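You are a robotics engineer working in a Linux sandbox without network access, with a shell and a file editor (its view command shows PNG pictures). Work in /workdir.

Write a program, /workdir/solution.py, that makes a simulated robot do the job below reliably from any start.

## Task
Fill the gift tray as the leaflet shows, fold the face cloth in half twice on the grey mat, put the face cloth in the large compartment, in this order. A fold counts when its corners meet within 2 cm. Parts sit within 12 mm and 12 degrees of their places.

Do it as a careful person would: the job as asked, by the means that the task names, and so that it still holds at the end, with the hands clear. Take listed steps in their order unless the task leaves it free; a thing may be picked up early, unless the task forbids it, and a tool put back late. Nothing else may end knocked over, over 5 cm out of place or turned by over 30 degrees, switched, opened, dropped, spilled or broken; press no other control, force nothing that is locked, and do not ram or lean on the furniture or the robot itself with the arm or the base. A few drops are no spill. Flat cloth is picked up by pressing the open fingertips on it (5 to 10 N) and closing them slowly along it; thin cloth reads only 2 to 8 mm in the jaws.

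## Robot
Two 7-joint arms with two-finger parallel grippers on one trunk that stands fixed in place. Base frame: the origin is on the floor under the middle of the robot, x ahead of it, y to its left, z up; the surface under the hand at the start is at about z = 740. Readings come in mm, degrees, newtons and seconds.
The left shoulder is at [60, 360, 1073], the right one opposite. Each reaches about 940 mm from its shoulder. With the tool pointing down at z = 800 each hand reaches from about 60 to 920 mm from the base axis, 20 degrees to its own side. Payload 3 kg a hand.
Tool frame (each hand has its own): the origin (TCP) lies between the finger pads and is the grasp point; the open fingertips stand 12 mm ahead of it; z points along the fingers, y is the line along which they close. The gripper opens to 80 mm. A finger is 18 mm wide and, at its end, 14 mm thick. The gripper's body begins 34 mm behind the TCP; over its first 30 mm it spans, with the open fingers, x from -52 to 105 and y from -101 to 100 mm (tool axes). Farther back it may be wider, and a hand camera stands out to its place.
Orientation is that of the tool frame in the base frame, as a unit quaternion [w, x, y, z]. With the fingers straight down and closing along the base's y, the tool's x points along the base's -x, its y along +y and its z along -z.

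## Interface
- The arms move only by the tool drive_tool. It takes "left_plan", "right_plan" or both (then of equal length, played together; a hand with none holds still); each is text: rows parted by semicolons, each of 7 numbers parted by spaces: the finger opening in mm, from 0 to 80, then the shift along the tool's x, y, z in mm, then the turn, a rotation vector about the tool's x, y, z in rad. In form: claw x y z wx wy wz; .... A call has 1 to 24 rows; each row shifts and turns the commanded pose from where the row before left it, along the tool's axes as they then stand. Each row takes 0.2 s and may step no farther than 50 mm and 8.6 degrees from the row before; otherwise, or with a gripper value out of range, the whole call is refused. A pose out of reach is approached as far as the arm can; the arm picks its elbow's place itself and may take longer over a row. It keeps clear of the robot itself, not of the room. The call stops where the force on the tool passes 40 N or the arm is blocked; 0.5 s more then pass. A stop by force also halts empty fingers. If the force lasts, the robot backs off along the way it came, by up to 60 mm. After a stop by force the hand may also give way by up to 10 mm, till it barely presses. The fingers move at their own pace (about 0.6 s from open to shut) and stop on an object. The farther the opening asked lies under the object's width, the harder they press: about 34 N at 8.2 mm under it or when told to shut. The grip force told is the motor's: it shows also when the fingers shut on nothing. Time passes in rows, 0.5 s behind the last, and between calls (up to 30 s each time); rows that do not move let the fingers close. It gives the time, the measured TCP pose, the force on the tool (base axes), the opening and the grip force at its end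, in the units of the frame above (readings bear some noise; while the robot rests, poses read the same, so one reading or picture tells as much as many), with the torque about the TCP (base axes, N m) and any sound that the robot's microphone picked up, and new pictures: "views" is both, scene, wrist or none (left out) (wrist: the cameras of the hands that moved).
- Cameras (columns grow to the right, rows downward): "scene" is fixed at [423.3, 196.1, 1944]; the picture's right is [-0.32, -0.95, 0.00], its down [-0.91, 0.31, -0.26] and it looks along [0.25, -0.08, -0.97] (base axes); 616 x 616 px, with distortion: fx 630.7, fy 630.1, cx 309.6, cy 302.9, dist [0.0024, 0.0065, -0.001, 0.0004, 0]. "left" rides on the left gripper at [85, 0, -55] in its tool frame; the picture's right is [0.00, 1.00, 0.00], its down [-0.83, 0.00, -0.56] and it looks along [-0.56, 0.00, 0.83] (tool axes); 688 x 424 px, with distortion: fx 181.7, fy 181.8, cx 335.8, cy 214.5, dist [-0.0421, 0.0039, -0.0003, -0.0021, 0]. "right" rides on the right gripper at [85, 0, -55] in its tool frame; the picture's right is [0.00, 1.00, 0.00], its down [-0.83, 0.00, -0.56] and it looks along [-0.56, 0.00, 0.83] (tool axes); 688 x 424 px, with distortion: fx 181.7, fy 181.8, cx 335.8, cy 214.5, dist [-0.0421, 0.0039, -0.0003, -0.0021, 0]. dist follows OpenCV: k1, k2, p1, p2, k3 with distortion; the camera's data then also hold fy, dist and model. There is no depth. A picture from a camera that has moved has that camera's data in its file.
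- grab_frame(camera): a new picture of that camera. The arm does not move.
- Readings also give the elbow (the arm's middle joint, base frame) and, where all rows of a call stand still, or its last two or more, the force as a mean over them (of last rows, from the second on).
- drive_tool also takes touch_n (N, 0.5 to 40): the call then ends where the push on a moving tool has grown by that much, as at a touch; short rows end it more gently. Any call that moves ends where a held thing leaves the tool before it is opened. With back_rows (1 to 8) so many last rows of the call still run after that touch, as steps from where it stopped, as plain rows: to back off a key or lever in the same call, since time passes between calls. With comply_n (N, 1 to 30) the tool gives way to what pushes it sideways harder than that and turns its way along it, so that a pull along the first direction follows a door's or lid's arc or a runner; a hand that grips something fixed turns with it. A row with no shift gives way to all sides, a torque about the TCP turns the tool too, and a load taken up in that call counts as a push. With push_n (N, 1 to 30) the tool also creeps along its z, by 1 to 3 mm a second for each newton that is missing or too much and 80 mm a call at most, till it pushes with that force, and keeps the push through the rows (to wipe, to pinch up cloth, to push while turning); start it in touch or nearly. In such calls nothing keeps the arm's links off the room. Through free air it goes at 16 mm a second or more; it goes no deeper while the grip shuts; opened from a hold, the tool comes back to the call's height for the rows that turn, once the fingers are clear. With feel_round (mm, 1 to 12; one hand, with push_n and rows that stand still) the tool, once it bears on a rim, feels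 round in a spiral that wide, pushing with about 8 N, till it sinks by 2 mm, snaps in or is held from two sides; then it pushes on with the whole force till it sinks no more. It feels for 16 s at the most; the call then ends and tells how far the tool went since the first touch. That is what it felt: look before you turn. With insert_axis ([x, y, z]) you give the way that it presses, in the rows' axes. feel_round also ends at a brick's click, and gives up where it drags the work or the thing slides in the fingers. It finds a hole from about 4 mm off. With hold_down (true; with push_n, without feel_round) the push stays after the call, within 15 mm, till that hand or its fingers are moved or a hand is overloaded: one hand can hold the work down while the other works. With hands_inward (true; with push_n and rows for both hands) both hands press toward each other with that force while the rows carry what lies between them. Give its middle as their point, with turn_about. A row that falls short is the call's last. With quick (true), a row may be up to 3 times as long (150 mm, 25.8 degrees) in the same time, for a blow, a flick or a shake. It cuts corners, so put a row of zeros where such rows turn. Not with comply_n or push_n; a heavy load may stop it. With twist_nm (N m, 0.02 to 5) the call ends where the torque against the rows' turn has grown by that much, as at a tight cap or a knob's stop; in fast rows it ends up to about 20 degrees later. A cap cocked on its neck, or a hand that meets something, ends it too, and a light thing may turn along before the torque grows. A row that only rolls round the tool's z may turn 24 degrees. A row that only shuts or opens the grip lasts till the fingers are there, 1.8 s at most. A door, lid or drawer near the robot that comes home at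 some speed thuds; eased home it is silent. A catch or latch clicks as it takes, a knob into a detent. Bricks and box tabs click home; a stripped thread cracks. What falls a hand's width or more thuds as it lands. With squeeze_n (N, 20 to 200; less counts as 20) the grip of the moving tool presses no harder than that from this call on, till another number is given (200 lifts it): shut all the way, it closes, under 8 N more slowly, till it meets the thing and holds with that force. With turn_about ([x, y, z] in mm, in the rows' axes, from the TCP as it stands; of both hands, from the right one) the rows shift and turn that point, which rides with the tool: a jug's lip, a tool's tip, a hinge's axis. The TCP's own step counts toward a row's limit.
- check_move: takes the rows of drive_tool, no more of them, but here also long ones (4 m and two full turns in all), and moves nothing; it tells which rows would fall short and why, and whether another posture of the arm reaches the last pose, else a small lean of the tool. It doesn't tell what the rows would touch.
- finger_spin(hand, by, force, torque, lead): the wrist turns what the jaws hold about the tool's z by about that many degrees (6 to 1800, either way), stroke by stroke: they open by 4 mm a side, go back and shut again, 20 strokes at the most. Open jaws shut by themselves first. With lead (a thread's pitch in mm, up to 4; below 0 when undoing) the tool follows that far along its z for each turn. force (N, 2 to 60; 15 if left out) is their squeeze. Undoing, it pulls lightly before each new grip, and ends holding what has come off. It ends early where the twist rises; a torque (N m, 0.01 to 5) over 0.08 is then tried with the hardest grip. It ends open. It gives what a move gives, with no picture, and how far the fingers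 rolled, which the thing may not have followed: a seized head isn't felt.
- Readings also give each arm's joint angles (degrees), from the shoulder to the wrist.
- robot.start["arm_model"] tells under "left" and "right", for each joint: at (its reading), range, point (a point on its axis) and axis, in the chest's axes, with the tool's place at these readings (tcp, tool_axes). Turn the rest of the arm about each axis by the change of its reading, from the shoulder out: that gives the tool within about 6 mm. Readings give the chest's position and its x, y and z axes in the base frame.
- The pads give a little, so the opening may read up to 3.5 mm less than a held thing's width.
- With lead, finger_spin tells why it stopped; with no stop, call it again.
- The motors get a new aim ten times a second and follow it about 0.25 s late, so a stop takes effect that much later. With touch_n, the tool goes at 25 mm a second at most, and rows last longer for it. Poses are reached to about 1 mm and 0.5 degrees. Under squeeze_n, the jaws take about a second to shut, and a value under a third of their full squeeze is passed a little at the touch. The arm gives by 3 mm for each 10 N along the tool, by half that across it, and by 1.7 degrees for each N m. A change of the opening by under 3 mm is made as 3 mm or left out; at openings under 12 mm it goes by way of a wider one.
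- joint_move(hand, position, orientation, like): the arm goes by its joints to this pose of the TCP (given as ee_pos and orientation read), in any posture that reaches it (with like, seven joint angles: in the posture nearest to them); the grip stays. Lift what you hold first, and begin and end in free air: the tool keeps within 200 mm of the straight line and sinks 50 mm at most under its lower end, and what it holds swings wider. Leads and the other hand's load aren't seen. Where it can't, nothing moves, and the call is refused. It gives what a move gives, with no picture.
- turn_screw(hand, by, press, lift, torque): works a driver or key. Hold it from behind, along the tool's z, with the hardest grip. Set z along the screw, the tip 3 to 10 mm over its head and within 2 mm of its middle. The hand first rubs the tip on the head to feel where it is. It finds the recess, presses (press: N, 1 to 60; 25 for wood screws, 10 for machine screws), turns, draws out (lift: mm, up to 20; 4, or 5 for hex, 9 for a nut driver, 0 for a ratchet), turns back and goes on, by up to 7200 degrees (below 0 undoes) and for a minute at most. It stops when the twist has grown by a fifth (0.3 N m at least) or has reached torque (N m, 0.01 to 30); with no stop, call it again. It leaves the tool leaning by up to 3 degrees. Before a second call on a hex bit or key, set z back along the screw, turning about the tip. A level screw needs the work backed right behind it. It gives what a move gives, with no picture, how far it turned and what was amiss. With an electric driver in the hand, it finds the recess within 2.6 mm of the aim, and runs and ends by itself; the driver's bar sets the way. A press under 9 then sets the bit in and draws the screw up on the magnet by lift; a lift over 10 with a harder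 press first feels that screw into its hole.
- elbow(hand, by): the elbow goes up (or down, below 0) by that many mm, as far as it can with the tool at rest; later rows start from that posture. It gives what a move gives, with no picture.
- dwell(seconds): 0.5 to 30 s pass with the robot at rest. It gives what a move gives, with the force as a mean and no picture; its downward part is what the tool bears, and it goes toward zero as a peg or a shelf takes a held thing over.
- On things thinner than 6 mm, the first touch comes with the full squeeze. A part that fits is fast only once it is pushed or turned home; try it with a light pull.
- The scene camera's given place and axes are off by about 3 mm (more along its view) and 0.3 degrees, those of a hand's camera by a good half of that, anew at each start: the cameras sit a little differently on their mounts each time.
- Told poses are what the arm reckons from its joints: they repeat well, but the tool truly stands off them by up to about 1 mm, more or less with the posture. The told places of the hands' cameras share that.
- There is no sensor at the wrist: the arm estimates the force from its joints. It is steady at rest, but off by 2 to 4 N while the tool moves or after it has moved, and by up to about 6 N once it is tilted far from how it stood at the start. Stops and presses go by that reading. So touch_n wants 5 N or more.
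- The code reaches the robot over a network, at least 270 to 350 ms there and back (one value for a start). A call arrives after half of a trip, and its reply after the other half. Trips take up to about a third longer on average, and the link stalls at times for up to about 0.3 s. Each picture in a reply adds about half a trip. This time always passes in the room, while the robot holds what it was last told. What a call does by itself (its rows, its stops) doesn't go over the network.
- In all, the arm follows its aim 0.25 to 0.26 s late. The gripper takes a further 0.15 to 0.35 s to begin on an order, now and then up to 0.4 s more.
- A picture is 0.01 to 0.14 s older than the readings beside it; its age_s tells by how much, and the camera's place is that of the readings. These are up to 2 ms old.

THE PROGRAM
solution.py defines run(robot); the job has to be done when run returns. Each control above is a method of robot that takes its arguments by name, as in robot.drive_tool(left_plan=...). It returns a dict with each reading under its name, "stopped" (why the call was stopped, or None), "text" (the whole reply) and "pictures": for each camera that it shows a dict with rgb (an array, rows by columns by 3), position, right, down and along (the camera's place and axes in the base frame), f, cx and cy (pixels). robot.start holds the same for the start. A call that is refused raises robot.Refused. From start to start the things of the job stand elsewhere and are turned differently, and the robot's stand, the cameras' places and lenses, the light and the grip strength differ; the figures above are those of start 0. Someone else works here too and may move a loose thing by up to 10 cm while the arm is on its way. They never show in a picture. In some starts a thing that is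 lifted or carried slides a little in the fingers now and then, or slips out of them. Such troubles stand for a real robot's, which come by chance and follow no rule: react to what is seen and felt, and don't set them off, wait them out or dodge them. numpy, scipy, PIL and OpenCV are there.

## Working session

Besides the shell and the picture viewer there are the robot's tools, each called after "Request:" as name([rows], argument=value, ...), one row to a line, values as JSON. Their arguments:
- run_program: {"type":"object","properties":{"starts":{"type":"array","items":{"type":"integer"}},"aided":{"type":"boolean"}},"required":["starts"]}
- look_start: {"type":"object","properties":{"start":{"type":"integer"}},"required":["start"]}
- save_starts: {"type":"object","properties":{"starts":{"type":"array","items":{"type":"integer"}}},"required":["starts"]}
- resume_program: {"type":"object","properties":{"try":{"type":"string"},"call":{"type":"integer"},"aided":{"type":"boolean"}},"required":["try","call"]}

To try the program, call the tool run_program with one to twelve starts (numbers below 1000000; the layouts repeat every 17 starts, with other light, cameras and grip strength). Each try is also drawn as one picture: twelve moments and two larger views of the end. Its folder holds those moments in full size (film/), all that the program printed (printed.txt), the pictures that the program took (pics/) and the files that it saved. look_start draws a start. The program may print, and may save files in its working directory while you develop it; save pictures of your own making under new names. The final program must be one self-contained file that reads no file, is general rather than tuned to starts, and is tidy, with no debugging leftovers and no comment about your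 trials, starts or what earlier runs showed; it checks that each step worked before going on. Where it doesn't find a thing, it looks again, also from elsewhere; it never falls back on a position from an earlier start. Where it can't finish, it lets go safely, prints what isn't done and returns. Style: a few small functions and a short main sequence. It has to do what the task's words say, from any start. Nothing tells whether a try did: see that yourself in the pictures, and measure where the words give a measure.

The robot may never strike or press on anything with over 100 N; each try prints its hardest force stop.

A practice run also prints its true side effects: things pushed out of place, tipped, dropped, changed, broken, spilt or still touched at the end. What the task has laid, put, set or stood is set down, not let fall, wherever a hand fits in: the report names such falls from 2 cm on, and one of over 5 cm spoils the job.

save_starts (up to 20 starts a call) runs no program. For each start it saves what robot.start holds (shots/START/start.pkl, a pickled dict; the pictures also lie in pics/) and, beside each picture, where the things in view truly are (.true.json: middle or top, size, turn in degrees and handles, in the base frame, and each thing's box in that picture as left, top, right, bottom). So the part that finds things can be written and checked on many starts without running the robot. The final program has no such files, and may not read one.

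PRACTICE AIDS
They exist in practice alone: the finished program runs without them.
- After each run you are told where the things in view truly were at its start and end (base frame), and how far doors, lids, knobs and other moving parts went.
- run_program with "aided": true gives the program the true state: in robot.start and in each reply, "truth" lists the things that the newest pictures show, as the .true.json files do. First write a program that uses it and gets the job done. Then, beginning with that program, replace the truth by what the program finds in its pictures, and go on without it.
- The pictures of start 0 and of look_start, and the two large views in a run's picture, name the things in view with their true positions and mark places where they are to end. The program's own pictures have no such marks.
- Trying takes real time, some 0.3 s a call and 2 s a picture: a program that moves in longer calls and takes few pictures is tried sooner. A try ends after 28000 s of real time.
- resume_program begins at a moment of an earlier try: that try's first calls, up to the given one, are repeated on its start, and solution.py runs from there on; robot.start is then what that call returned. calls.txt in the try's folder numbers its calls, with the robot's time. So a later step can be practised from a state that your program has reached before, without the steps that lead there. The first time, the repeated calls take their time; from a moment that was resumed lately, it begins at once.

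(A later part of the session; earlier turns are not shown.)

```bash
cd /workdir && cat src/c_parts.py
```

```text
def survey(bot, hand, round_=0):
    """Two views of this hand's side of the table, from other places in each round."""
    x, shift = ((560, 0), (660, 40), (500, -60))[round_ % 3]
    bot.park(*set(SIDE) - {hand})
    views = []
    for y in (330, 170):
        bot.travel({hand: (vec(x, SIDE[hand] * (y + shift), 1040), down(0, (5, 0)), 80)})
        views.append(bot.look(hand))
    return views


def close_views(bot, hand, target, round_=0, facing=True, z=TRAVEL):
    """Two views from just above; where they face each other, the camera's offset cancels out."""
    out = unit((target - shoulder(hand))[:2])
    yaws = heading(out) + SIDE[hand] * vec((50, -130) if facing else (35, -45)) + (0, 45, -35)[round_ % 3]
    bot.park(*set(SIDE) - {hand})
    views = []
    for yaw in sorted(yaws, key=lambda yaw: abs(yaw - angles(hand, bot.rot(hand))[0])):
        for lean in range(0, 60, 10):
            pos, rot = vec(target[:2] - out * (z - target[2]) * np.tan(np.radians(lean)), z), down(yaw, out * lean)
            if spare_reach(hand, pos, rot) > 15:
                break
        bot.travel({hand: (pos, rot, 80)})
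        views.append(bot.look(hand))
    return views


def find_fixture(bot, thing):
    """Pose of the mat or the tray, its x pointing away from the robot, and the views it was seen in."""
    for round_ in range(3):
        views = survey(bot, "right", round_)
        pose = locate(views, thing)
        if pose:
            return Pose(pose.pos, turn("z", wrap(yaw_of(pose), 180))), views
    raise Failed(f"the {thing.name} was not found")


def seat(tray, part):
    return Pose(placed(tray, part.seat), tray.rot * turn("z", 90))


def ring_shift(view, tray):
    """How far the balm's ring lies from where this pose of the tray has it; None if it is not seen."""
    steps = np.arange(-34, 34.1, 0.25)
    cells = grid(steps, steps)
    pixels = view.pixels(raised(seat(tray, BALM).pos[:2] + cells, TABLE + 22))
    image = cv2.remap(view.rgb[..., 1], np.float32(pixels), None, cv2.INTER_LINEAR)
    radius = norm(cells[48:-48, 48:-48])
    match = cv2.matchTemplate(image, np.float32((radius > 12.5) & (radius < 18.5)), cv2.TM_CCOEFF_NORMED,
                              mask=np.uint8(radius < 22))
    match = np.nan_to_num(match, posinf=0)
    return vec(cells[88:-88, 88:-88].reshape(-1, 2)[match.argmax()], 0) if match.max() > 0.5 else None


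def find_tray(bot):
    """The tray's exact pose. Two facing views of its ring also tell how the camera sits on the hand."""
    tray, views = find_fixture(bot, TRAY)
    shifts = [ring_shift(view, tray) for view in close_views(bot, "right", seat(tray, BALM).pos)]
    if all(shift is not None for shift in shifts) and norm(shifts[0] - shifts[1]) < 14:
        tray = Pose(tray.pos + np.mean(shifts, axis=0), tray.rot)
        bot.mount["right"] += bot.rot("right").inv().apply(shifts[0] - shifts[1]) / 2
    return tray, views


# ---------------------------------------------------------------- gripping parts

TABLE_CELLS = grid(np.arange(400, 1050, 5), np.arange(-550, 700, 5)).reshape(-1, 2)


def fixtures(mat, tray):
    """Points on the leaflets that stand behind the mat and on the tray's walls."""
    x, y = (TABLE_CELLS - mat.pos[:2]).T
    leaflets = raised(TABLE_CELLS, TABLE + (x - 195) * 1.37)[(x > 195) & ((abs(y + 115) < 215) | (y > 470))]
    x, y, _ = tray.rot.inv().apply(raised(TABLE_CELLS, 0) - tray.pos).T
    walls = (abs(x) < 145) & (abs(y) < 98) & ((abs(x) > 138) | (abs(y) > 91) | (abs(x - 47) < 4))
    return np.r_[leaflets[::3], raised(TABLE_CELLS[walls], TABLE + TRAY.size[2])]


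def obstacles(views, mat, tray, part, pose):
    """Points on the fixtures and on all coloured things but the part."""
    points = [fixtures(mat, tray)]
    cells = TABLE_CELLS[outside(TABLE_CELLS, placed(pose, part.hull)[:, :2]) > 12]
    masks = [cv2.dilate(sum(map(view.mask, ("blue", "pink", "yellow", "green"))), None) for view in views]
    for z in TABLE + np.arange(8, 65, 7):
        votes = np.array([view.sample(mask, raised(cells, z)) for view, mask in zip(views, masks)])
        cells = cells[(np.sum(votes > 0, axis=0) > 1) & (np.sum(votes == 0, axis=0) == 0)]
        points.append(raised(cells, z))
    balm = part is not BALM and locate(views, BALM)
    return np.vstack(points + ([placed(balm, np.r_[BALM.hull, BALM.cap])] if balm else []))


def clearance(points, grip, opening):
    """Least distance of the fingers, the hand and its camera from these points and from the table."""
    gap = opening / 2
    boxes = np.array([[(-9, gap, -10), (9, gap + 15, 12)], [(-11, gap, -34), (11, gap + 27, -10)],
                      [(-30, 0, -110), (30, 101, -34)], [(-52, 0, -110), (102, 25, -40)],
                      [(-70, 0, -260), (70, 70, -110)]])
    local = grip.rot.inv().apply(points - grip.pos)
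    local[:, 1] = abs(local[:, 1])
    beyond = np.maximum(boxes[:, :1] - local, local - boxes[:, 1:]).max(axis=2)
    corners = np.array([corner for box in boxes[1:] for corner in product(*box.T)])
    return min(beyond.min(initial=99), placed(grip, corners)[:, 2].min() - TABLE + 8)


def grips(part, pose):
    """(cost, tool pose, width, opening) of the ways to take a part."""
    along, aside = pose.rot.apply([UP if part is BALM else [1, 0, 0], [0, 1, 0]])
    standing, on_side = abs(along[2]) > 0.85, part is not BALM and abs(aside[2]) > 0.85
    across = heading(along) if part is BALM or on_side else heading(aside) - 90
    width = part.size[2 if on_side else 1]
    yaws = range(0, 360, 15) if part is BALM and tilt(pose) < 5 else (across, across + 180)
    shifts = [12] if part is BALM else [np.sign(along[2]) * 26] if standing else (0, 14, -14, 28, -28)
    for yaw, lean, shift, (skew, room) in product(yaws, range(-50, 51, 10), shifts,
                                                  ((0, 22), (0, 12), (15, 22), (-15, 22))):
        grip = Pose(pose.pos + along * shift + UP * (0 if standing else 6), down(yaw + skew, towards(yaw + skew) * lean))
        yield abs(lean) / 10 + abs(shift) / 14 + (abs(skew) + 22 - room) / 2, grip, width, width + room
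    for yaw in (across - 90, across + 90):
        if part is DISH and tilt(pose) < 10:
            for end in (50, -50):
                yield 8, Pose(pose.pos + along * end + UP * 9.5, down(yaw)), 4, 20
        elif part is not DISH and not standing:
            for lean, up in ((40, 14), (-40, 14)) if on_side else ((0, 6),):
                yield 10, Pose(pose.pos + UP * up, down(yaw, towards(yaw) * lean)), part.size.max(), 80


def righted(hand, part, pose, grip, spot, points):
    """Cost and tool pose of standing the gripped part on the spot, or else of laying it with its top to the arm."""
    closing, top = grip.rot.apply([0, 1, 0]), pose.rot.apply(UP)
    swing = Rot.from_rotvec(closing * np.arctan2(np.cross(top, UP) @ closing, top[2]))
    swings = [(abs(yaw) / 30, turn("z", yaw) * swing) for yaw in (0, 60, -60, 120, -120, 180) if abs(closing @ top) < 0.5]
    for cost, swing in swings + [(18 if part is BALM else 30, turn("z", heading(shoulder(hand) - spot) - heading(top)))]:
        pos = spot + swing.apply(grip.pos - pose.pos) - UP * foot(part, Pose(0, swing * pose.rot))
        end = Pose(pos, swing * grip.rot)
        if norm(angles(hand, end.rot)[1:]) < 53 and reachable(hand, end, 10) and clearance(points, end, 40) > 6:
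            return cost, end
    return 99, end


def choose_grip(hand, part, pose, points, spot):
    """The grip with the most room around the hand: its pose, width and opening, and its pose at the spot."""
    here, there = (points[norm((points - pos)[:, :2]) < 220] for pos in (pose.pos, spot))
    scored = []
    for cost, grip, width, opening in grips(part, pose):
        if reachable(hand, grip, 3):
            room = clearance(here, grip, opening)
            detour, end = righted(hand, part, pose, grip, spot, there)
            cost += detour + (twist(hand, *grip) / 100) ** 2
            scored.append((4 * min(room, 0) + min(room, 12) + min(room, 25) / 10 - cost, (grip, width, opening, end)))
    if not scored:
        raise Failed(f"the {part.name} is out of reach")
    return best(scored)[1]


def route(points, mat, part, pose, grip, goal, lifts):
    """Way points from the grip to above the goal, as low and as short as the things around allow."""
    def room(pos):
        near = points[norm((points - pos)[:, :2]) < 140] - pos + grip.pos
        beside = np.max(abs(pose.rot.inv().apply(near - pose.pos)) - part.size / 2, axis=1)
        return min(clearance(near, grip, part.size[1]), beside.min(initial=99))

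    start, goal = grip.pos[:2], goal[:2]
    vias = mat.pos[:2] + grid(np.arange(-150, 151, 50), np.arange(-300, 301, 60)).reshape(-1, 2)
    vias = [(start + goal) / 2] + sorted(vias, key=lambda via: norm(via - start) + norm(via - goal))[:40]
    for lift in lifts:
        for via in vias:
            way = raised([start, via, goal], grip.pos[2] + lift)
            enough = np.clip(room(way[0]) - 1, 2, 10)
            if all(room(pos) > enough for pos in np.linspace(way[:-1], way[1:], 14).reshape(-1, 3)):
                return way
    return raised([start, start - vec(60, 0), goal], TRAVEL)


def free_spot(points, mat):
    """A clear place on the mat that both arms reach."""
    spots = raised(mat.pos[:2] + grid(np.arange(-140, 60, 10), np.arange(-130, 131, 10)).reshape(-1, 2), MAT_TOP)
    reach = np.min([spare_reach(hand, spots, down()) for hand in SIDE], axis=0)
    room = cKDTree(points[:, :2]).query(spots[:, :2])[0]
    return spots[np.argmax(np.minimum(room, 100) + 3 * np.minimum(reach, 40) + 0.2 * spots[:, 0])]


def pick(bot, hand, part, pose, grip, opening, width):
    """Take the part, if it still lies where it was seen. Returns how much higher than planned it is held."""
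    bot.travel({hand: (vec(grip.pos[:2], TRAVEL), grip.rot, opening)})
    if not shows(bot.look(hand), part, pose, 0.5 if part is BALM else 0.72):
        raise Failed(f"the {part.name} has moved")
    if not bot.move(hand, grip.pos + UP * 24, step=5, touch_n=10):
        bot.move(hand, grip.pos, step=4, touch_n=8)
    if norm(bot.pos(hand) - grip.pos) > 9:
        raise Failed(f"the hand did not get to the {part.name}")
    bot.move(hand, opening=0, still=2)
    if not max(width - 6, 1) < bot.width(hand) < width + 5:
        raise Failed(f"the {part.name} is not in the fingers")
    return bot.pos(hand)[2] - grip.pos[2]


def carry(bot, hand, way, rot):
    bot.reach({hand: [(way[0],), (way[1],), (way[2], rot)]}, step=25)
    if bot.width(hand) < 1:
        raise Failed("the part slipped out of the fingers")


def set_down(bot, hand, pos, gap):
    """Lower what is held, slowly over the last gap, until it bears. Returns the height left."""
    if bot.pos(hand)[2] > pos[2] + gap + 10:
        bot.move(hand, pos + UP * gap, step=15)
    bot.move(hand, pos - UP * 4, step=2.5, touch_n=6)
    return bot.pos(hand)[2] - pos[2]


def let_go(bot, hand, room=14):
    bot.move(hand, opening=min(80, max(bot.width(hand) + room, bot.grip[hand])), still=1)
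    bot.move(hand, over(bot.pos(hand)), step=25)


def free_hands(bot):
    """Put down whatever is still held and raise the hands."""
    for hand in SIDE:
        if bot.grip[hand] == 0:
            bot.move(hand, still=2)
            if bot.width(hand) > 1:
                bot.move(hand, vec(bot.pos(hand)[:2], TABLE + 18), step=5, touch_n=6)
        if bot.grip[hand] == 0 or bot.pos(hand)[2] < TRAVEL - 10:
            let_go(bot, hand)


def bring_to_mat(bot, hand, part, pose, points, mat):
    """Stand the part upright where the right hand can take it."""
    spot = free_spot(points, mat)
    grip, width, opening, end = choose_grip(hand, part, pose, points, spot)
    way = route(points, mat, part, pose, grip, end.pos, (19, 40, 78) if tilt(pose) < 10 else (60, 90))
    pick(bot, hand, part, pose, grip, opening, width)
    carry(bot, hand, way, end.rot)
    set_down(bot, hand, end.pos, 20)
    let_go(bot, hand)
    return spot


# ---------------------------------------------------------------- filling the tray

def hold(part, pose, aside=0):
    """The tool's pose for putting a part in: no finger fits beside the dish, so it goes by an end wall."""
    if part is DISH:
        return Pose(placed(pose, vec(46 + aside, 0, 9.5)), pose.rot * down(-90))
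    return Pose(placed(pose, vec(0, 0, 10)), pose.rot * down())


def hang(view, part, pose):
    """How far the held part has slid down from this pose."""
    score, seen = best(fit([blob], part, pose, [2]) for blob in blobs(view, part))
    return pose.pos[2] - seen.pos[2] if score > 0.6 else 0


def insert(bot, part, tray, higher):
    """Lower the held part into its seat; False if the tray has moved or the part does not go in."""
    hand, goal = "right", seat(tray, part)
    end, view = hold(part, goal), bot.look(hand)
    shift = ring_shift(view, tray)
    if (shift is None or norm(shift) > 8) and not in_place([view], BALM, tray):
        return False
    target = end.pos + UP * higher
    target += UP * hang(view, part, Pose(goal.pos + bot.pos(hand) - target, goal.rot))
    bot.reach({hand: [(vec(target[:2], bot.pos(hand)[2]), end.rot)]}, step=15)
    if set_down(bot, hand, target, 24) > (15 if part is DISH else 2.5):
        bot.move(hand, push_n=10, feel_round=4, still=8)
    return bot.pos(hand)[2] < target[2] + (9 if part is BALM else 18)


def put_in_tray(bot, part, pose, points, mat, tray, attempt):
    hand, goal = "right", seat(tray, part)
    pose = Pose(pose.pos, turn("z", 90 if part is BALM else wrap(yaw_of(pose) - 120, 180) + 120))
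    opening, width = (20, 4) if part is DISH else (part.size[1] + 22, part.size[1])
    grip, end = hold(part, pose, (3, 5)[attempt % 2]), hold(part, goal)
    way = route(points, mat, part, pose, grip, placed(end, vec(-30 * (part is not SOAP), 0, 0)), (56, 78))
    higher = pick(bot, hand, part, pose, grip, opening, width)
    carry(bot, hand, way, end.rot)
    if not insert(bot, part, tray, higher):
        bot.reach({hand: [(vec(bot.pos(hand)[:2], way[2][2]),)]}, step=15)
        carry(bot, hand, way[::-1], grip.rot)
        raise Failed(f"the {part.name} did not go in")
    let_go(bot, hand, 10)
    return goal.pos


def in_place(views, part, tray):
    goal = seat(tray, part)
    if part is BALM:  # its ring hides too much to locate it, but its body shows in the hole from all sides
        offsets = raised(grid(range(-6, 7, 2), range(-6, 7, 2)), 0).reshape(-1, 1, 3)
        axes = goal.pos + offsets - np.outer(range(10, 24), UP)
        return np.all([view.sample(view.mask("yellow"), axes).mean(1) > 0.6 for view in views], axis=0).any()
    group = [best((overlap(blob, part, goal, 0), blob) for blob in blobs(view, part))[1] for view in views]
    if not all(group):
        return False
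    score, pose = fit(group, part, goal, [0, 1, 2, 5])
    return score > 0.8 and norm(pose.pos - goal.pos) < 11 and abs(wrap(yaw_of(pose) - yaw_of(goal))) < 8


def floor_under(pos, part, mat, tray):
    goal = seat(tray, part).pos
    if norm((pos - goal)[:2]) < 20:
        return goal[2] - part.size[2] / 2
    for base, thing, z in ((tray, TRAY, TABLE + 6), (mat, MAT, MAT_TOP)):
        if outside(pos[None, :2], placed(base, thing.hull)[:, :2]) < 0:
            return z
    return TABLE


def search(bot, part, attempt):
    for hand, round_ in product(SIDE, range(3)):
        views = survey(bot, hand, attempt + round_)
        pose = locate(views, part)
        if pose:
            return pose.pos, views
    raise Failed(f"the {part.name} was not found")


def fill(bot, part, mat):
    """Bring one part to its place in the tray, by way of the mat, as no one arm reaches both."""
    tray = near = None
    for attempt in range(14):
        try:
            if near is None:
                tray, right_views = find_tray(bot)
                near, views = search(bot, part, attempt)
            hand = "right" if spare_reach("right", near, down()) > 25 and near[1] < mat.pos[1] + 150 else "left"
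            close = close_views(bot, hand, near, attempt // 2, hand == "right")
            if in_place(close, part, tray):
                return
            floor = floor_under(near, part, mat, tray)
            pose = locate(close, part, near, floor)
            if not pose:
                raise Failed(f"the {part.name} is not where it was expected")
            points = obstacles(close + (right_views if hand == "right" else views), mat, tray, part, pose)
            alone = np.min(norm((points - pose.pos)[:, :2])) > 55
            if hand == "right" and alone and tilt(pose) < 25:  # with nothing to lean on, it stands level
                pose = Pose(vec(pose.pos[:2], floor + part.size[2] / 2), pose.rot)
                near = put_in_tray(bot, part, pose, points, mat, tray, attempt)
            else:
                near = bring_to_mat(bot, hand, part, pose, points, mat)
        except Failed as reason:
            print(f"Looking again: {reason}")
            free_hands(bot)
            near = None
    raise Failed(f"the {part.name} is not in its place")
```

```bash
cd /workdir && cat src/d_cloth.py src/e_main.py
```

```text
# ---------------------------------------------------------------- seeing the cloth

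CLOTH = 268.0
COMPARTMENT = vec(-47, 0, -8)  # the middle of its floor in the tray
DIAGONALS = np.array([(-1, -1), (1, -1), (1, 1), (-1, 1)])
Corner = namedtuple("Corner", "flaw pos inward")
Bite = namedtuple("Bite", "edge inward yaw")


def turned(v, degrees):
    return v @ turn("z", degrees).as_matrix()[:2, :2].T


def cloth_views(bot, middle):
    """Four views from around a point of the mat."""
    views = []
    for x in sorted((-90, 90), key=lambda x: abs(middle[0] + x - bot.pos("right")[0])):
        bot.travel({hand: (vec(middle + vec(x, 110 * side), 1010), down(-90 * side, (0, -10 * side)), 80)
                    for hand, side in SIDE.items()})
        views += [bot.look(hand) for hand in SIDE]
    return views


def cloth_outline(views, middle, z=MAT_TOP + 4):
    """The cloth's outline, anticlockwise in steps of 2 mm, and how far the views differ along it."""
    places = middle + grid(np.arange(-280, 281), np.arange(-450, 451))
    votes = np.array([view.sample(view.mask("green"), raised(places, z)) for view in views])
    in_any = np.any(votes > 0, axis=0)
    in_all = cv2.medianBlur(np.uint8(in_any & ~np.any(votes == 0, axis=0)), 5)
    contour = max(contours(in_all), key=cv2.contourArea, default=[])
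    if len(contour) < 200:
        raise Failed("the face cloth was not found")
    cells = contour[:, 0, ::-1]
    length = np.cumsum(norm(cells - np.roll(cells, 4, axis=0))) / 4
    cells = cells[np.searchsorted(length, np.arange(0, length[-1], 2))]
    differ = cv2.blur(np.float32(in_any > in_all), (31, 31)) * 31
    return places[tuple(cells.T)], differ[tuple(cells.T)]


def find_cloth(bot, middle):
    try:
        return cloth_outline(cloth_views(bot, middle), middle)
    except Failed:
        return cloth_outline(survey(bot, "left") + survey(bot, "right"), middle)


def find_corners(outline, differ):
    """Tips of the outline, best first: a true corner is square, straight-edged and lies low."""
    ahead, behind = (np.array([np.roll(outline, k * way, axis=0) - outline for k in range(4, 20)]) for way in (-1, 1))
    legs = np.r_[turned(ahead, 45), turned(behind, -45)]
    inward = legs.sum(0) / norm(legs.sum(0))[:, None]
    flaws = np.mean(abs(np.sum(legs * turned(inward, 90), axis=-1)), axis=0)
    corners = []
    for i in np.argsort(flaws):
        if flaws[i] < 11 and all(norm(outline[i] - corner.pos) > 30 for corner in corners):
            corners.append(Corner(flaws[i] + differ[i] / 4, outline[i], inward[i]))
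    return sorted(corners, key=lambda corner: corner.flaw)


def share_open(outline):
    return cv2.contourArea(np.float32(outline)) / CLOTH ** 2


def oblong(outline):
    """Near right, far right, far left and near left corner of a cloth that lies about square to the robot."""
    corners = []
    for way in DIAGONALS:
        tip = outline[np.argmax(outline @ way)]
        around = (outline - tip)[norm(outline - tip) < 26] * way
        corners.append(tip + way * (np.percentile(around, 78, axis=0) - 1))
    return np.array(corners)


def tip_of(view, corners, index, z):
    """Points of the cloth's tip at this corner, measured from the corner outward."""
    steps = np.arange(-28, 28.1, 0.5)
    cells = grid(steps, steps)
    green = view.sample(view.mask("green"), raised(corners[index] + cells * DIAGONALS[index], z)) > 0
    cloth = cells[cv2.medianBlur(np.uint8(green), 5) > 0]
    if len(cloth) < 200:
        raise Failed("the face cloth has moved")
    return cloth[cloth.sum(1) > cloth.sum(1).max() - 12]


def exact_corner(bot, corners, index, z):
    """One of the four corners as measured from close by, and the views of it."""
    views = close_views(bot, hand_for(corners, index), vec(corners[index], z), z=880)
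    offset = np.mean([np.percentile(tip_of(view, corners, index, z), 97, axis=0) for view in views], axis=0)
    if norm(offset) > 24:
        raise Failed("the face cloth has moved")
    return corners[index] + offset * DIAGONALS[index], views


def hand_for(corners, index):
    return "left" if index > 1 and corners[index][1] > 0 else "right"


def top_shortfall(views, corners, z):
    """How far the top layer's edge, a step from shade to light, lies inside the near left corner."""
    inward, depths, found = unit(corners[0] - corners[3]), np.arange(-8, 46), []
    points = corners[3] + grid(np.arange(12, 25), depths) @ np.array([turned(inward, 90), inward])
    for view in views:
        profile = np.log(view.sample(view.rgb[..., 1], raised(points, z)).mean(0))
        rise = np.nan_to_num(profile[4:] - profile[:-4])
        last = np.flatnonzero(np.r_[True, rise[1:] > 0.065])[-1]
        found.append(depths[2 + max(range(max(last - 4, 0), last + 1), key=lambda i: rise[i])])
    return np.mean(found)


def notch(views, corners, z):
    """The size of the step that the layers' corners make where they lie side by side."""
    tips = [tip_of(view, corners, 3, z) for view in views]
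    return np.mean([tip.max(0).sum() - tip.sum(1).max() for tip in tips])


def misfit(outline, depth, width):
    """How far, at most, the outline strays from a rectangle of this size."""
    corners = oblong(outline)
    local = turned(outline - corners.mean(0), 90 - heading(corners[2:].sum(0) - corners[:2].sum(0)))
    return abs(np.max(abs(local) - vec(depth, width) / 2, axis=1)).max()


# ---------------------------------------------------------------- handling the cloth

def pinch(bot, bites, depth=36, lean=5, push=7):
    """Take each hand's bite: one finger beside the cloth's edge, the other pressed on it."""
    opening = depth + 7
    above = {hand: vec(edge + inward * (depth - opening / 2), MAT_TOP + 45) for hand, (edge, inward, _) in bites.items()}
    bot.travel({hand: (above[hand], down(bite.yaw, bite.inward * lean), opening) for hand, bite in bites.items()})
    bot.go({hand: [(above[hand] - UP * 28,)] for hand in bites}, step=4, touch_n=8)
    bot.go({hand: [()] * 5 for hand in bites}, push_n=push)
    stopped = bot.go({hand: [(bot.pos(hand) + vec(bite.inward, 0) * max(0, share - 0.1) * opening / 2, None,
                              opening * (1 - share)) for share in np.linspace(0, 1, 13)]
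                      for hand, bite in bites.items()}, push_n=push, still=2)
    if stopped:
        raise Failed(stopped)
    check_hold(bot, bites)


def check_hold(bot, hands):
    if any(bot.width(hand) < 1 for hand in hands):
        raise Failed("the face cloth is not in the fingers")


def release(bot, shifts, opening):
    """Open slowly while each hand makes its shift, then rise."""
    check_hold(bot, shifts)
    bot.go({hand: [(bot.pos(hand) + vec(shift, 0) * np.clip(share - 0.25, 0, 1), None, opening * min(share, 1))
                   for share in np.linspace(0.15, 1.25, 9)] + [(bot.pos(hand) + vec(shift, 45),)]
            for hand, shift in shifts.items()})


def put_back(bot, middle):
    """After a mishap, lower onto the mat whatever is still held of the cloth."""
    held = [hand for hand in SIDE if bot.grip[hand] == 0 and 1 < bot.width(hand) < 20]
    if held and bot.pos(held[0])[2] > MAT_TOP + 30:
        bot.park(*set(SIDE) - set(held))
        shift = middle + vec(60, 0) - np.mean([bot.pos(hand)[:2] for hand in held], axis=0)
        bot.go({hand: [(vec(bot.pos(hand)[:2] + shift, z),) for z in (max(bot.pos(hand)[2], TRAVEL), MAT_TOP + 45)]
                for hand in held}, step=25)
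    bot.go({hand: [(None, None, 70), (), (over(bot.pos(hand)),)] for hand in SIDE})


def corner_bite(corner, yaw, inset):
    """The bite at a corner for a hand whose yaw looks along the edge that it takes."""
    inward = towards(yaw + 90) * np.sign(towards(yaw + 90) @ corner.inward)
    return Bite(corner.pos + inset * corner.inward - 15 * inward, inward, yaw)


def choose_bites(outline, corners, mat, points, inset):
    """Two corners that seem to share an edge, else the best single one."""
    def feasible(hand, bite):
        grip = Pose(vec(bite.edge + 15 * bite.inward, MAT_TOP + 14), down(bite.yaw, 5 * bite.inward))
        return reachable(hand, grip, 0) and clearance(points, grip, 43) > 4

    def off_mat(bites):
        fingers = np.array([bite.edge - 20 * bite.inward for bite in bites.values()])
        return outside(fingers, placed(mat, MAT.hull)[:, :2]).max() > 0

    scored = []
    for left, right in product(corners, repeat=2):
        line = right.pos - left.pos
        if 170 < norm(line) < CLOTH + 12 and abs(heading(line) + 90) < 58:
            across = (outline - left.pos) @ turned(unit(line), 90)
            beyond = min(across.max(), -across.min())
            flaw = left.flaw + right.flaw + beyond / 8 + abs(CLOTH - norm(line)) / 20 + abs(line[0]) / 100
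            scored.append((-flaw, {"left": corner_bite(left, heading(line), inset),
                                   "right": corner_bite(right, heading(-line), inset)}))
    for corner, hand, skew in product(corners, SIDE, (45, 135, 225, 315)):
        yaw = wrap(heading(corner.inward) + skew)
        scored.append((-40 - corner.flaw - abs(yaw + 45 * SIDE[hand]) / 90, {hand: corner_bite(corner, yaw, inset)}))
    for _, bites in sorted(scored, key=lambda pair: 8 * off_mat(pair[1]) - pair[0]):
        if all(feasible(*bite) for bite in bites.items()):
            return bites
    return {}


def spread(bot, hands, middle):
    """Let the cloth hang. Two hands draw it over the table's edge onto the mat, one lays it across."""
    def path(half, *points):
        return {hand: [(vec(middle + vec(x, SIDE[hand] * half), z), down(-90 * SIDE[hand])) for x, z in points]
                for hand in hands}

    bot.reach({hand: [(bot.pos(hand) + UP * 70,)] for hand in hands}, step=20)
    half = norm(bot.pos("left") - bot.pos("right")) / 2
    if len(hands) == 2:
        bot.reach(path(half, (-60, 980), (-235, 1040)), step=35)
        if half < 112:
            bot.go(path(150, (-235, 1040)), step=2, touch_n=6)
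            half = norm(bot.pos("left") - bot.pos("right")) / 2 - 1
        bot.reach(path(half, (-235, 830), (-155, 790), (72, 775), (103, 762)), step=30)
    else:
        for half, z in ((0, 1000), (-70, 1130), (-50, 1000), (150, 790)):
            bot.reach(path(half, (-70, z)), step=35)
    release(bot, dict.fromkeys(hands, vec(20, 0)), 70)


def flatten(bot, mat, tray, middle):
    """Spread the cloth until it lies open and square about the middle, and return its corners."""
    points = np.r_[fixtures(mat, tray), placed(seat(tray, SOAP), SOAP.hull), placed(seat(tray, BALM), BALM.cap)]
    before = 0
    for _ in range(14):
        outline, differ = find_cloth(bot, middle)
        corners, tips, share = oblong(outline), find_corners(outline, differ), share_open(outline)
        if misfit(outline, CLOTH, CLOTH) < 12 and abs(abs(corners - middle) - CLOTH / 2).max() < 20:
            return np.array([exact_corner(bot, corners, index, MAT_TOP + 4)[0] for index in range(4)])
        doubled = 0.4 < share < min(0.7, before + 0.08)  # a bite at the rim would take both layers again
        before = 0 if doubled else share
        at_rim = not doubled and choose_bites(outline, tips, mat, points, 21)
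        bites = at_rim or choose_bites(outline, tips, mat, points, 46)
        if not bites:
            raise Failed("the face cloth is out of reach")
        try:
            bot.park(*set(SIDE) - set(bites))
            pinch(bot, bites, *(() if at_rim else (21, 0, 5)))
            spread(bot, bites, middle)
        except Failed as reason:
            print(f"Looking again: {reason}")
            put_back(bot, middle)
    raise Failed("the face cloth could not be spread out")


def fold(bot, bites, ends, height):
    """Carry the pinched edge along an arch to the hands' end points and let go."""
    paths = {}
    for hand, bite in bites.items():
        start, lean = bot.pos(hand), angles(hand, bot.rot(hand))[1:]
        paths[hand] = [(start + (ends[hand] - start) * s + UP * height * (1 - abs(1 - 2 * s) ** 1.35) ** (1 / 1.35),
                        down(bite.yaw, lean * (1 - s) + 3 * s * bite.inward))
                       for s in np.sin(np.linspace(0.15, np.pi / 2, 16)) ** 2]
    bot.reach(paths)
    release(bot, {hand: 32 * bite.inward for hand, bite in bites.items()}, 64)


def folded_corners(bot, middle, size, z):
    outline, _ = cloth_outline(cloth_views(bot, middle), middle, z)
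    if misfit(outline, *size) > 16:
        raise Failed("the face cloth is not neatly folded")
    return oblong(outline)


def slide(bot, hand, spot, shift):
    """Press the shut fingers on the top layer and draw it along."""
    bot.park(*set(SIDE) - {hand})
    bot.travel({hand: (spot + UP * 32, down(), 0)})
    bot.move(hand, spot + UP * 6, step=4, touch_n=6)
    bot.move(hand, push_n=6, still=3)
    bot.move(hand, bot.pos(hand) + vec(shift, 0), step=2, push_n=6, still=1)
    bot.move(hand, vec(bot.pos(hand)[:2], TRAVEL), step=20)


def match_corner(bot, flat, half, index, crease):
    """Slide the top layer until this near corner lies on the one below, as the outline and the crease tell."""
    for attempt in range(4):
        half[index], half[crease] = (exact_corner(bot, half, i, MAT_TOP + 8)[0] for i in (index, crease))
        beyond, depth = flat[index][0] - half[index][0], half[crease][0] - flat[index][0]
        shift = beyond if beyond > 6 else min(0, CLOTH + 6 - 2 * depth)
        if abs(shift) < 7 + 2 * attempt and norm(half[index] - flat[index]) < 16:
            return
        slide(bot, hand_for(half, index), vec(flat[index] - DIAGONALS[index] * (50, 28), MAT_TOP + 12), (shift, 0))
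    raise Failed("the corners of the first fold do not meet")


def smooth_top(bot, corners, floor):
    """Draw the top one of the four layers out to the corners of the others."""
    for allowed in (18, 19, 20, 20):
        corners[3], views = exact_corner(bot, corners, 3, floor + 13)
        short, inward = top_shortfall(views, corners, floor + 26), unit(corners[0] - corners[3])
        if short < allowed:
            if np.hypot(short, notch(views, corners, floor + 13)) < 21.5:
                return
            break
        spot = corners[3] + (short + 24) * inward + 26 * turned(inward, 90)
        slide(bot, hand_for(corners, 3), vec(spot, floor + 24), -min(short - 7, 18) * inward)
    raise Failed("the corners of the second fold do not meet")


def first_fold(bot, flat):
    """Both hands lay the far corners on the near ones, a little to the left: that layer has the shorter way next."""
    inward, left = unit(flat[0] + flat[3] - flat[1] - flat[2]), unit(flat[2] - flat[1])
    bites = {"right": Bite(flat[1] + 16 * left, inward, heading(left)),
             "left": Bite(flat[2] - 16 * left, inward, heading(-left))}
    pinch(bot, bites)
    fold(bot, bites, {"right": vec(flat[0] + 25 * left - 33 * inward, MAT_TOP + 23),
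                      "left": vec(flat[3] - 13 * left - 32 * inward, MAT_TOP + 23)}, 95)
    half = folded_corners(bot, flat.mean(0) + inward * CLOTH / 4, (CLOTH / 2, CLOTH), MAT_TOP + 8)
    match_corner(bot, flat, half, 3, 2)
    match_corner(bot, flat, half, 0, 1)
    return (flat[0] + half[0]) / 2, (flat[3] + half[3]) / 2


def second_fold(bot, right, left):
    """The right hand lays both layers of the near right corner on the left one."""
    inward = unit(left - right)
    back = turned(inward, -90)
    bites = {"right": Bite(right + 50 * back, inward, heading(back))}
    bot.park("left")
    pinch(bot, bites, 42, 9)
    fold(bot, bites, {"right": vec(left + 50 * back - 38 * inward, MAT_TOP + 32)}, 85)
    corners = folded_corners(bot, left + (back - inward) * CLOTH / 4, (CLOTH / 2, CLOTH / 2), MAT_TOP + 12)
    smooth_top(bot, corners, MAT_TOP)
    if norm(corners[3] - left) > 17:
        raise Failed("the corners of the second fold do not meet")
    return corners


def take_spine(bot, corners):
    """Pinch the folded cloth lightly by its closed side, and lift that."""
    for _ in range(3):
        try:
            near, far = (exact_corner(bot, corners, index, MAT_TOP + 13)[0] for index in (0, 1))
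            inward, yaw = turned(unit(far - near), 90), heading(far - near)
            pinch(bot, {"right": Bite((near + far) / 2 - 8 * inward, inward, yaw)}, 42, 9, 9)
            return bot.reach({"right": [(bot.pos("right") + vec(-10 * inward, 20),)]}, step=20)
        except Failed as reason:
            print(f"Looking again: {reason}")
            let_go(bot, "right", 50)
            corners = folded_corners(bot, corners.mean(0), (CLOTH / 2, CLOTH / 2), MAT_TOP + 12)
    raise Failed("the folded face cloth could not be taken up")


def stow(bot, corners, tray):
    """Draw the folded cloth over the tray's wall into the large compartment."""
    take_spine(bot, corners)
    way = [placed(tray, vec(-42, y, z)) for y, z in ((135, 52), (60, 48), (-26, 38), (-46, 35))]
    bot.reach({"right": [(pos, tray.rot * down()) for pos in way]}, step=22)
    release(bot, {"right": vec(0, 12)}, 60)
    middle = placed(tray, COMPARTMENT)
    outline, _ = cloth_outline(close_views(bot, "right", middle, z=960), middle[:2], middle[2] + 12)
    within = abs(turned(outline - middle[:2], -yaw_of(tray))).max() < 94
    if not within or misfit(outline, CLOTH / 2, CLOTH / 2) > 20:
        raise Failed("the face cloth does not lie folded in the large compartment")
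    smooth_top(bot, oblong(outline), middle[2])


# ---------------------------------------------------------------- the job

def fold_and_stow(bot, mat):
    middle = vec(mat.pos[0] - 45, 0.6 * mat.pos[1])  # on the mat, and in reach of both arms
    for _ in range(5):
        try:
            flat = flatten(bot, mat, find_fixture(bot, TRAY)[0], middle)
            corners = second_fold(bot, *first_fold(bot, flat))
            tray, _ = find_fixture(bot, TRAY)
            stow(bot, corners, tray)
            return tray
        except Failed as reason:
            print(f"Starting over with the face cloth: {reason}")
            put_back(bot, middle)
    raise Failed("the face cloth does not lie folded in the large compartment")


def run(robot):
    bot = Bot(robot)
    to_do = [f"put the {part.name} in the tray" for part in (DISH, SOAP, BALM)] + ["fold and put away the face cloth"]
    try:
        mat, _ = find_fixture(bot, MAT)
        for part in (DISH, SOAP, BALM):
            fill(bot, part, mat)
            del to_do[0]
        tray = fold_and_stow(bot, mat)
        to_do = ["see that the parts still sit in the tray"]
        for part in (SOAP, BALM):
            if not in_place(close_views(bot, "right", seat(tray, part).pos), part, tray):
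                fill(bot, part, mat)
        bot.park(*SIDE)
        print("Done.")
    except (Failed, robot.Refused) as reason:
        print(f"Stopped, because {reason}. Not done: {'; '.join(to_do)}.")
        free_hands(bot)
```

```bash
cd /workdir && cat dev/hook.py dev/m_all.py dev/gaps.py dev/pm.py dev/mont.py; ls runs/040_start204; cat runs/040_start204/printed.txt | head -50
```

```text
# ---------------- dev hook
import time as _time, pickle as _pickle
_T0 = _time.time(); TRUTH = {}; _LAST = {}; BOT = []
np.set_printoptions(precision=1, suppress=True, linewidth=250)
def _note(s):
    for x in s.get("truth") or []:
        TRUTH[x["name"].replace(" stick", "")] = x
    out = []
    for n in ("soap dish", "gift soap", "lip balm", "gift tray"):
        if n in TRUTH:
            t = TRUTH[n]; v = (t["centre"], t["yaw"], t["tilt"])
            if _LAST.get(n) != v: out.append("%s %s" % (n, str(v).replace(".0", "")))
            _LAST[n] = v
    t = TRUTH.get("face cloth")
    if t and "own_corners" in t:
        v = np.array(t["own_corners"]).astype(int)
        if "c" not in _LAST or abs(v - _LAST["c"]).max() > 2:
            out.append("cloth %s %s %s" % (str(v.tolist()).replace(" ", ""), t["lies_open"], t["top_z"])); _LAST["c"] = v
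    return " ".join(out)
class _Spy:
    def __init__(s, r):
        s.r = r; s.start = r.start; s.Refused = r.Refused; s.n = 0; print(_note(r.start))
    def grab_frame(s, **k):
        x = s.r.grab_frame(**k); s.n += 1; print(" #%d look %s %s" % (s.n, k["camera"], _note(x))); return x
    def __getattr__(s, name):
        def call(**k):
            x = getattr(s.r, name)(**k); s.n += 1
            hs = [h for h in SIDE if h + "_plan" in k or k.get("hand") == h]
            if "left_ee_pos" in x:
                print(" #%d t%.0f r%.0f" % (s.n, x["clock"], _time.time() - _T0), *["%s%s a%s F%s w%.1f j%d,%d" % (h[0], vec(x[h + "_ee_pos"]), angles(h, Rot.from_quat(np.roll(x[h + "_orientation"], -1))).round().astype(int), vec(x[h + "_contact_force"]).round().astype(int), x[h + "_grip_width"], *x[h + "_joint angles"][2:5:2]) for h in hs], name if name != "drive_tool" else "", *["SHORT " + l[55:] for l in x["text"].split("\n") if "out of reach" in l], (x["stopped"] or "")[:400 if "limit" in (x["stopped"] or "") else 90].replace("the force on the tool changed by as much as was asked; the", "touch"), _note(x))
            return x
        return call
def _wrap(name, show):
    if name in globals():
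        f = globals()[name]
        def g(*a, **k):
            t = _time.process_time(); r = f(*a, **k); print("  >", name, show(r, *a), "(%.1fs)" % (_time.process_time() - t)); return r
        globals()[name] = g
def _loc(p, views, th, *a):
    t = TRUTH.get(th.name)
    if p is None: return th.name + " None"
    return "%s %s yaw %.0f tilt %.0f" % (th.name, p.pos, yaw_of(p), tilt(p)) + (" ERR %s %.1f" % (p.pos - t.get("centre", t.get("top")), wrap(yaw_of(p) - t["yaw"], 90)) if t else "")
_wrap("locate", _loc)
#_wrap("explain", lambda r, g, *a: "%.2f n%d" % (r[0], len(g)))
_wrap("choose_grip", lambda r, h, part, pose, pts, spot: "%s %s op %s clear %.0f end %s %s" % (r[0].pos, angles(h, r[0].rot), r[2], clearance(pts, r[0], r[2]), r[3].pos, angles(h, r[3].rot)))
_run = run
def run(robot):
    import contextlib, traceback
    with open("log.txt", "w", buffering=1) as f, contextlib.redirect_stdout(f):
        try: _run(_Spy(robot))
        except Exception: print("CRASH", traceback.format_exc()[-600:])
    print("".join(l[:130].rstrip() + "\n" for l in open("log.txt") if l[0].isupper())[-900:] + "REAL %.0f" % (_time.time() - _T0))
_wrap("ring_shift", lambda r, v, tray: "%s ERR %s" % (r, tray.pos + r - TRUTH["gift tray"]["centre"] if TRUTH and r is not None else ""))
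_wrap("route", lambda r, *a: str(r.round().tolist()))
_wrap("hang", lambda r, *a: "%.1f" % r)
_wrap("set_down", lambda r, *a: "%.1f" % r)
_VIEWS = []; _NTOP = [0]
_look = Bot.look
def _lk(self, hand):
    v = _look(self, hand); _VIEWS.append(v); del _VIEWS[:-4]; return v
Bot.look = _lk
def _outl(r, _VIEWS, middle, *a):
    st = np.arange(240, -240, -1.5); pts = raised(middle + grid(st, st), 746)
    ims = [cv2.remap((np.clip(v.rgb * .9, 0, 1) * 255).astype(np.uint8), np.float32(v.pixels(pts)), None, cv2.INTER_CUBIC) for v in _VIEWS]
    im = ims[-1].copy(); im[:, :160] = ims[-2][:, :160]
    px = lambda p: (int((240 - (p[1] - middle[1])) / 1.5), int((240 - (p[0] - middle[0])) / 1.5))
    for p in r[0][::2]: cv2.circle(im, px(p), 0, (255, 255, 255))
    for c in find_corners(*r)[:6]:
        cv2.line(im, px(c.pos), px(c.pos + 20 * c.inward), (255, 255, 0)); cv2.putText(im, "%.1f" % c.flaw, px(c.pos - 25 * c.inward + vec(-5, 15)), 0, 0.35, (255, 255, 0))
    t = TRUTH.get("face cloth")
    for p in (t or {}).get("own_corners", []): cv2.circle(im, px(p), 3, (255, 0, 0), 1)
    _NTOP[0] += 1
    cv2.imwrite("top%02d.png" % _NTOP[0], im[..., ::-1])
    _pickle.dump((r, middle, t, [(v.eye, v.matrix, np.float16(v.rgb)) for v in _VIEWS]), open("top%02d.pkl" % _NTOP[0], "wb"))
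    return "top%02d rect %s" % (_NTOP[0], vec(*cv2.minAreaRect(np.float32(r[0]))))
_wrap("cloth_outline", _outl)
_wrap("choose_bites", lambda r, *a: str(r))

_ORDER = []
def _gaps(tag):
    if "own_corners" not in TRUTH.get("face cloth", {}): return ""
    C = np.array(TRUTH["face cloth"]["own_corners"])[:, :2]
    if tag == "flatten":
        _ORDER[:] = [int(np.argmax(C @ w)) for w in ((-1, 1), (1, 1), (1, -1), (-1, -1))]; return ""
    C = C[_ORDER or [0, 1, 2, 3]]; far = max(int(norm(C[i] - C[j])) for i in range(4) for j in range(i))
    rel = np.array([C[1] - C[0], C[2] - C[3]]) if far > 150 else C[1:] - C[0]
    return "\nG %s %d %s" % (tag, max(norm(rel)) if far > 150 else far, str(np.round(rel).astype(int).tolist()).replace(" ", ""))
for _n in ("flatten", "fold", "slide"): _wrap(_n, lambda r, *a, n=_n: _gaps(n) + (" by %s" % np.round(a[3]) if n == "slide" else ""))
_wrap("top_shortfall", lambda r, *a: "%.1f" % r + _gaps("short%.0f" % r))
_wrap("exact_corner", lambda r, b, c, i, z: "%d %s" % (i, r[0]))
_wrap("misfit", lambda r, *a: "%.1f" % r)
_wrap("notch", lambda r, *a: "%.1f" % r)
_wrap("find_tray", lambda r, b: "mount %s" % b.mount["right"])

import numpy as np,sys
def gap(c):
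    c=np.array(c,float)[:,:2]; return max(np.linalg.norm(a-b) for a in c for b in c)
import glob
def picmap(run):
    calls=[l.split() for l in open(f'runs/{run}/calls.txt')]
    g=[int(c[0]) for c in calls if c[3]=='grab_frame']
    p=sorted(f.split('/')[-1] for f in glob.glob(f'runs/{run}/pics/*.png') if not f.split('/')[-1].startswith('000'))
    return dict(zip(g,[x[:-4] for x in p]))
import sys; sys.path.insert(0,'/workdir/dev')
from util import *
run=glob.glob('/workdir/runs/%s*'%sys.argv[1])[0]; cols=int(sys.argv[2]); sc=float(sys.argv[3])
fs=[]
for pat in sys.argv[4:]: fs+=sorted(glob.glob(run+'/pics/'+pat+'.png'))
print([f.split('/')[-1][:-4] for f in fs])
montage([Image.open(f).convert('RGB') for f in fs],cols,'/tmp/a.png',sc)
calls.txt
film
film.png
log.txt
pics
printed.txt
solution.py
top01.pkl
top01.png
top02.pkl
top02.png
top03.pkl
top03.png
top04.pkl
top04.png
top05.pkl
top05.png
top06.pkl
top06.png
top07.pkl
top07.png
top08.pkl
top08.png
top09.pkl
top09.png
top10.pkl
top10.png
top11.pkl
top11.png
top12.pkl
top12.png
top13.pkl
top13.png
top14.pkl
top14.png
top15.pkl
top15.png
top16.pkl
top16.png
top17.pkl
top17.png
top18.pkl
top18.png
top19.pkl
top19.png
ing left the tool; the commanded pose is now the measured one
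G fold 8 [[2,2],[-1,8]] (0.1s)
G fold 26 [[2,-3],[4,10],[-2,-16]] (0.0s)
G short26 26 [[2,-3],[4,10],[-2,-16]] (0.0s)
G slide 21 [[3,4],[5,18],[-4,-2]] by [-0. 18.] (0.0s)
G short20 21 [[3,4],[5,18],[-4,-2]] (0.0s)
G slide 25 [[4,11],[7,25],[-3,8]] by [ 0. 13.] (0.0s)
G short17 25 [[4,11],[7,25],[-3,8]] (0.0s)
Starting over with the face cloth: the corners of the second fold do not meet
Looking again: the face cloth is not in the fingers
Starting over with the face cloth: stopped in row 12 (right hand): the held thing left the tool; the commanded pose is now the mea
G fold 10 [[-1,1],[-6,9]] (0.1s)
G fold 15 [[-2,0],[4,11],[2,-4]] (0.0s)
G short16 15 [[-2,0],[4,11],[2,-4]] (0.0s)
G short19 18 [[-4,0],[2,7],[-5,-10]] (0.0s)
G slide 17 [[-3,3],[3,13],[-5,-2]] by [-0. 12.] (0.0s)
G short16 17 [[-3,3],[3,13],[-5,-2]] (0.0s)
Done.
REAL 3504
```

```bash
cd /workdir && for r in runs/040_*; do echo "== $r"; grep -E "^[A-Z]" $r/log.txt | cut -c1-140 | sed 's/ (0\.[0-9]s)//'; done
```

```text
== runs/040_start109
Looking again: the hand did not get to the soap dish
G fold 15 [[-6,-3],[-11,11]]
G slide 9 [[-6,-3],[-4,9]] by [9. 0.]
G fold 13 [[-5,0],[-4,12],[-4,-1]]
G short14 13 [[-5,0],[-4,12],[-4,-1]]
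G short15 13 [[-1,0],[-1,7],[0,-6]]
Done.
== runs/040_start111
Looking again: the hand did not get to the soap dish
G fold 8 [[1,5],[1,8]]
G fold 14 [[2,5],[2,11],[0,-3]]
G short15 14 [[2,5],[2,11],[0,-3]]
G short20 18 [[3,2],[4,8],[0,-10]]
G slide 15 [[3,8],[4,15],[0,0]] by [-1. 12.]
G short18 15 [[3,8],[4,15],[0,0]]
Done.
== runs/040_start200
Looking again: the hand did not get to the gift soap
Looking again: stopped in row 7 (right hand): the held thing left the tool; the commanded pose is now the measured one
G fold 23 [[-2,2],[-20,13]]
G slide 13 [[-2,2],[-11,8]] by [12.  0.]
G fold 11 [[-4,3],[-3,4],[6,-3]]
G short10 11 [[-4,3],[-3,4],[6,-3]]
G short15 13 [[0,2],[0,0],[5,-10]]
Done.
== runs/040_start201
G fold 10 [[-1,2],[-1,10]]
G fold 12 [[2,8],[-1,9],[-2,-3]]
G short14 12 [[2,8],[-1,9],[-2,-3]]
G short14 12 [[2,4],[1,8],[0,-4]]
Done.
== runs/040_start202
Looking again: stopped in row 7 (right hand): the held thing left the tool; the commanded pose is now the measured one
G fold 10 [[-5,-2],[0,10]]
G fold 11 [[-5,2],[-4,6],[-5,-5]]
G short12 11 [[-5,2],[-4,6],[-5,-5]]
G short14 14 [[-1,-1],[1,2],[-6,-11]]
Done.
== runs/040_start203
Looking again: stopped in row 6 (left hand): the held thing left the tool; the commanded pose is now the measured one
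G fold 10 [[-2,0],[2,10]]
G fold 11 [[-2,3],[-1,5],[-5,-6]]
G short12 11 [[-2,3],[-1,5],[-5,-6]]
G short14 13 [[0,1],[1,6],[-2,-7]]
Done.
== runs/040_start204
Looking again: stopped in row 20 (right hand): the held thing left the tool; the commanded pose is now the measured one
Looking again: the gift soap is not in the fingers
Looking again: the hand did not get to the gift soap
Looking again: stopped in row 10 (left hand): the held thing left the tool; the commanded pose is now the measured one
Looking again: stopped in row 6 (left hand): the held thing left the tool; the commanded pose is now the measured one
G fold 8 [[2,2],[-1,8]]
G fold 26 [[2,-3],[4,10],[-2,-16]]
G short26 26 [[2,-3],[4,10],[-2,-16]]
G slide 21 [[3,4],[5,18],[-4,-2]] by [-0. 18.]
G short20 21 [[3,4],[5,18],[-4,-2]]
G slide 25 [[4,11],[7,25],[-3,8]] by [ 0. 13.]
G short17 25 [[4,11],[7,25],[-3,8]]
Starting over with the face cloth: the corners of the second fold do not meet
Looking again: the face cloth is not in the fingers
Starting over with the face cloth: stopped in row 12 (right hand): the held thing left the tool; the commanded pose is now the measured one
G fold 10 [[-1,1],[-6,9]]
G fold 15 [[-2,0],[4,11],[2,-4]]
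G short16 15 [[-2,0],[4,11],[2,-4]]
G short19 18 [[-4,0],[2,7],[-5,-10]]
G slide 17 [[-3,3],[3,13],[-5,-2]] by [-0. 12.]
G short16 17 [[-3,3],[3,13],[-5,-2]]
Done.
== runs/040_start205
Looking again: the hand did not get to the soap dish
Looking again: stopped in row 5 (left hand): the held thing left the tool; the commanded pose is now the measured one
Looking again: stopped in row 6 (left hand): the held thing left the tool; the commanded pose is now the measured one
G fold 31 [[0,2],[-27,17]]
G slide 10 [[0,2],[-1,10]] by [24.  0.]
G fold 11 [[1,2],[-1,6],[2,-5]]
G short13 11 [[1,2],[-1,6],[2,-5]]
G short16 14 [[2,2],[0,8],[4,-6]]
Done.
== runs/040_start206
G fold 10 [[3,3],[2,10]]
G fold 9 [[3,4],[3,5],[1,-4]]
G short10 9 [[3,4],[3,5],[1,-4]]
G short12 13 [[6,2],[7,7],[1,-5]]
Done.
== runs/040_start207
G fold 12 [[3,2],[0,12]]
G fold 10 [[5,9],[5,9],[2,0]]
G short12 10 [[5,9],[5,9],[2,0]]
G short10 18 [[10,11],[12,14],[10,4]]
Done.
== runs/040_start208
Looking again: the face cloth is not in the fingers
G fold 10 [[-1,3],[0,10]]
G fold 10 [[-1,4],[-7,-1],[-5,-6]]
G short12 10 [[-1,4],[-7,-1],[-5,-6]]
G short17 17 [[2,7],[-6,-5],[-6,-9]]
Done.
== runs/040_start209
G fold 14 [[13,7],[0,8]]
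G slide 17 [[16,6],[0,8]] by [8. 0.]
G fold 16 [[15,7],[6,15],[4,3]]
G short16 16 [[15,7],[6,15],[4,3]]
G short16 18 [[13,4],[5,7],[-2,-6]]
Done.
```

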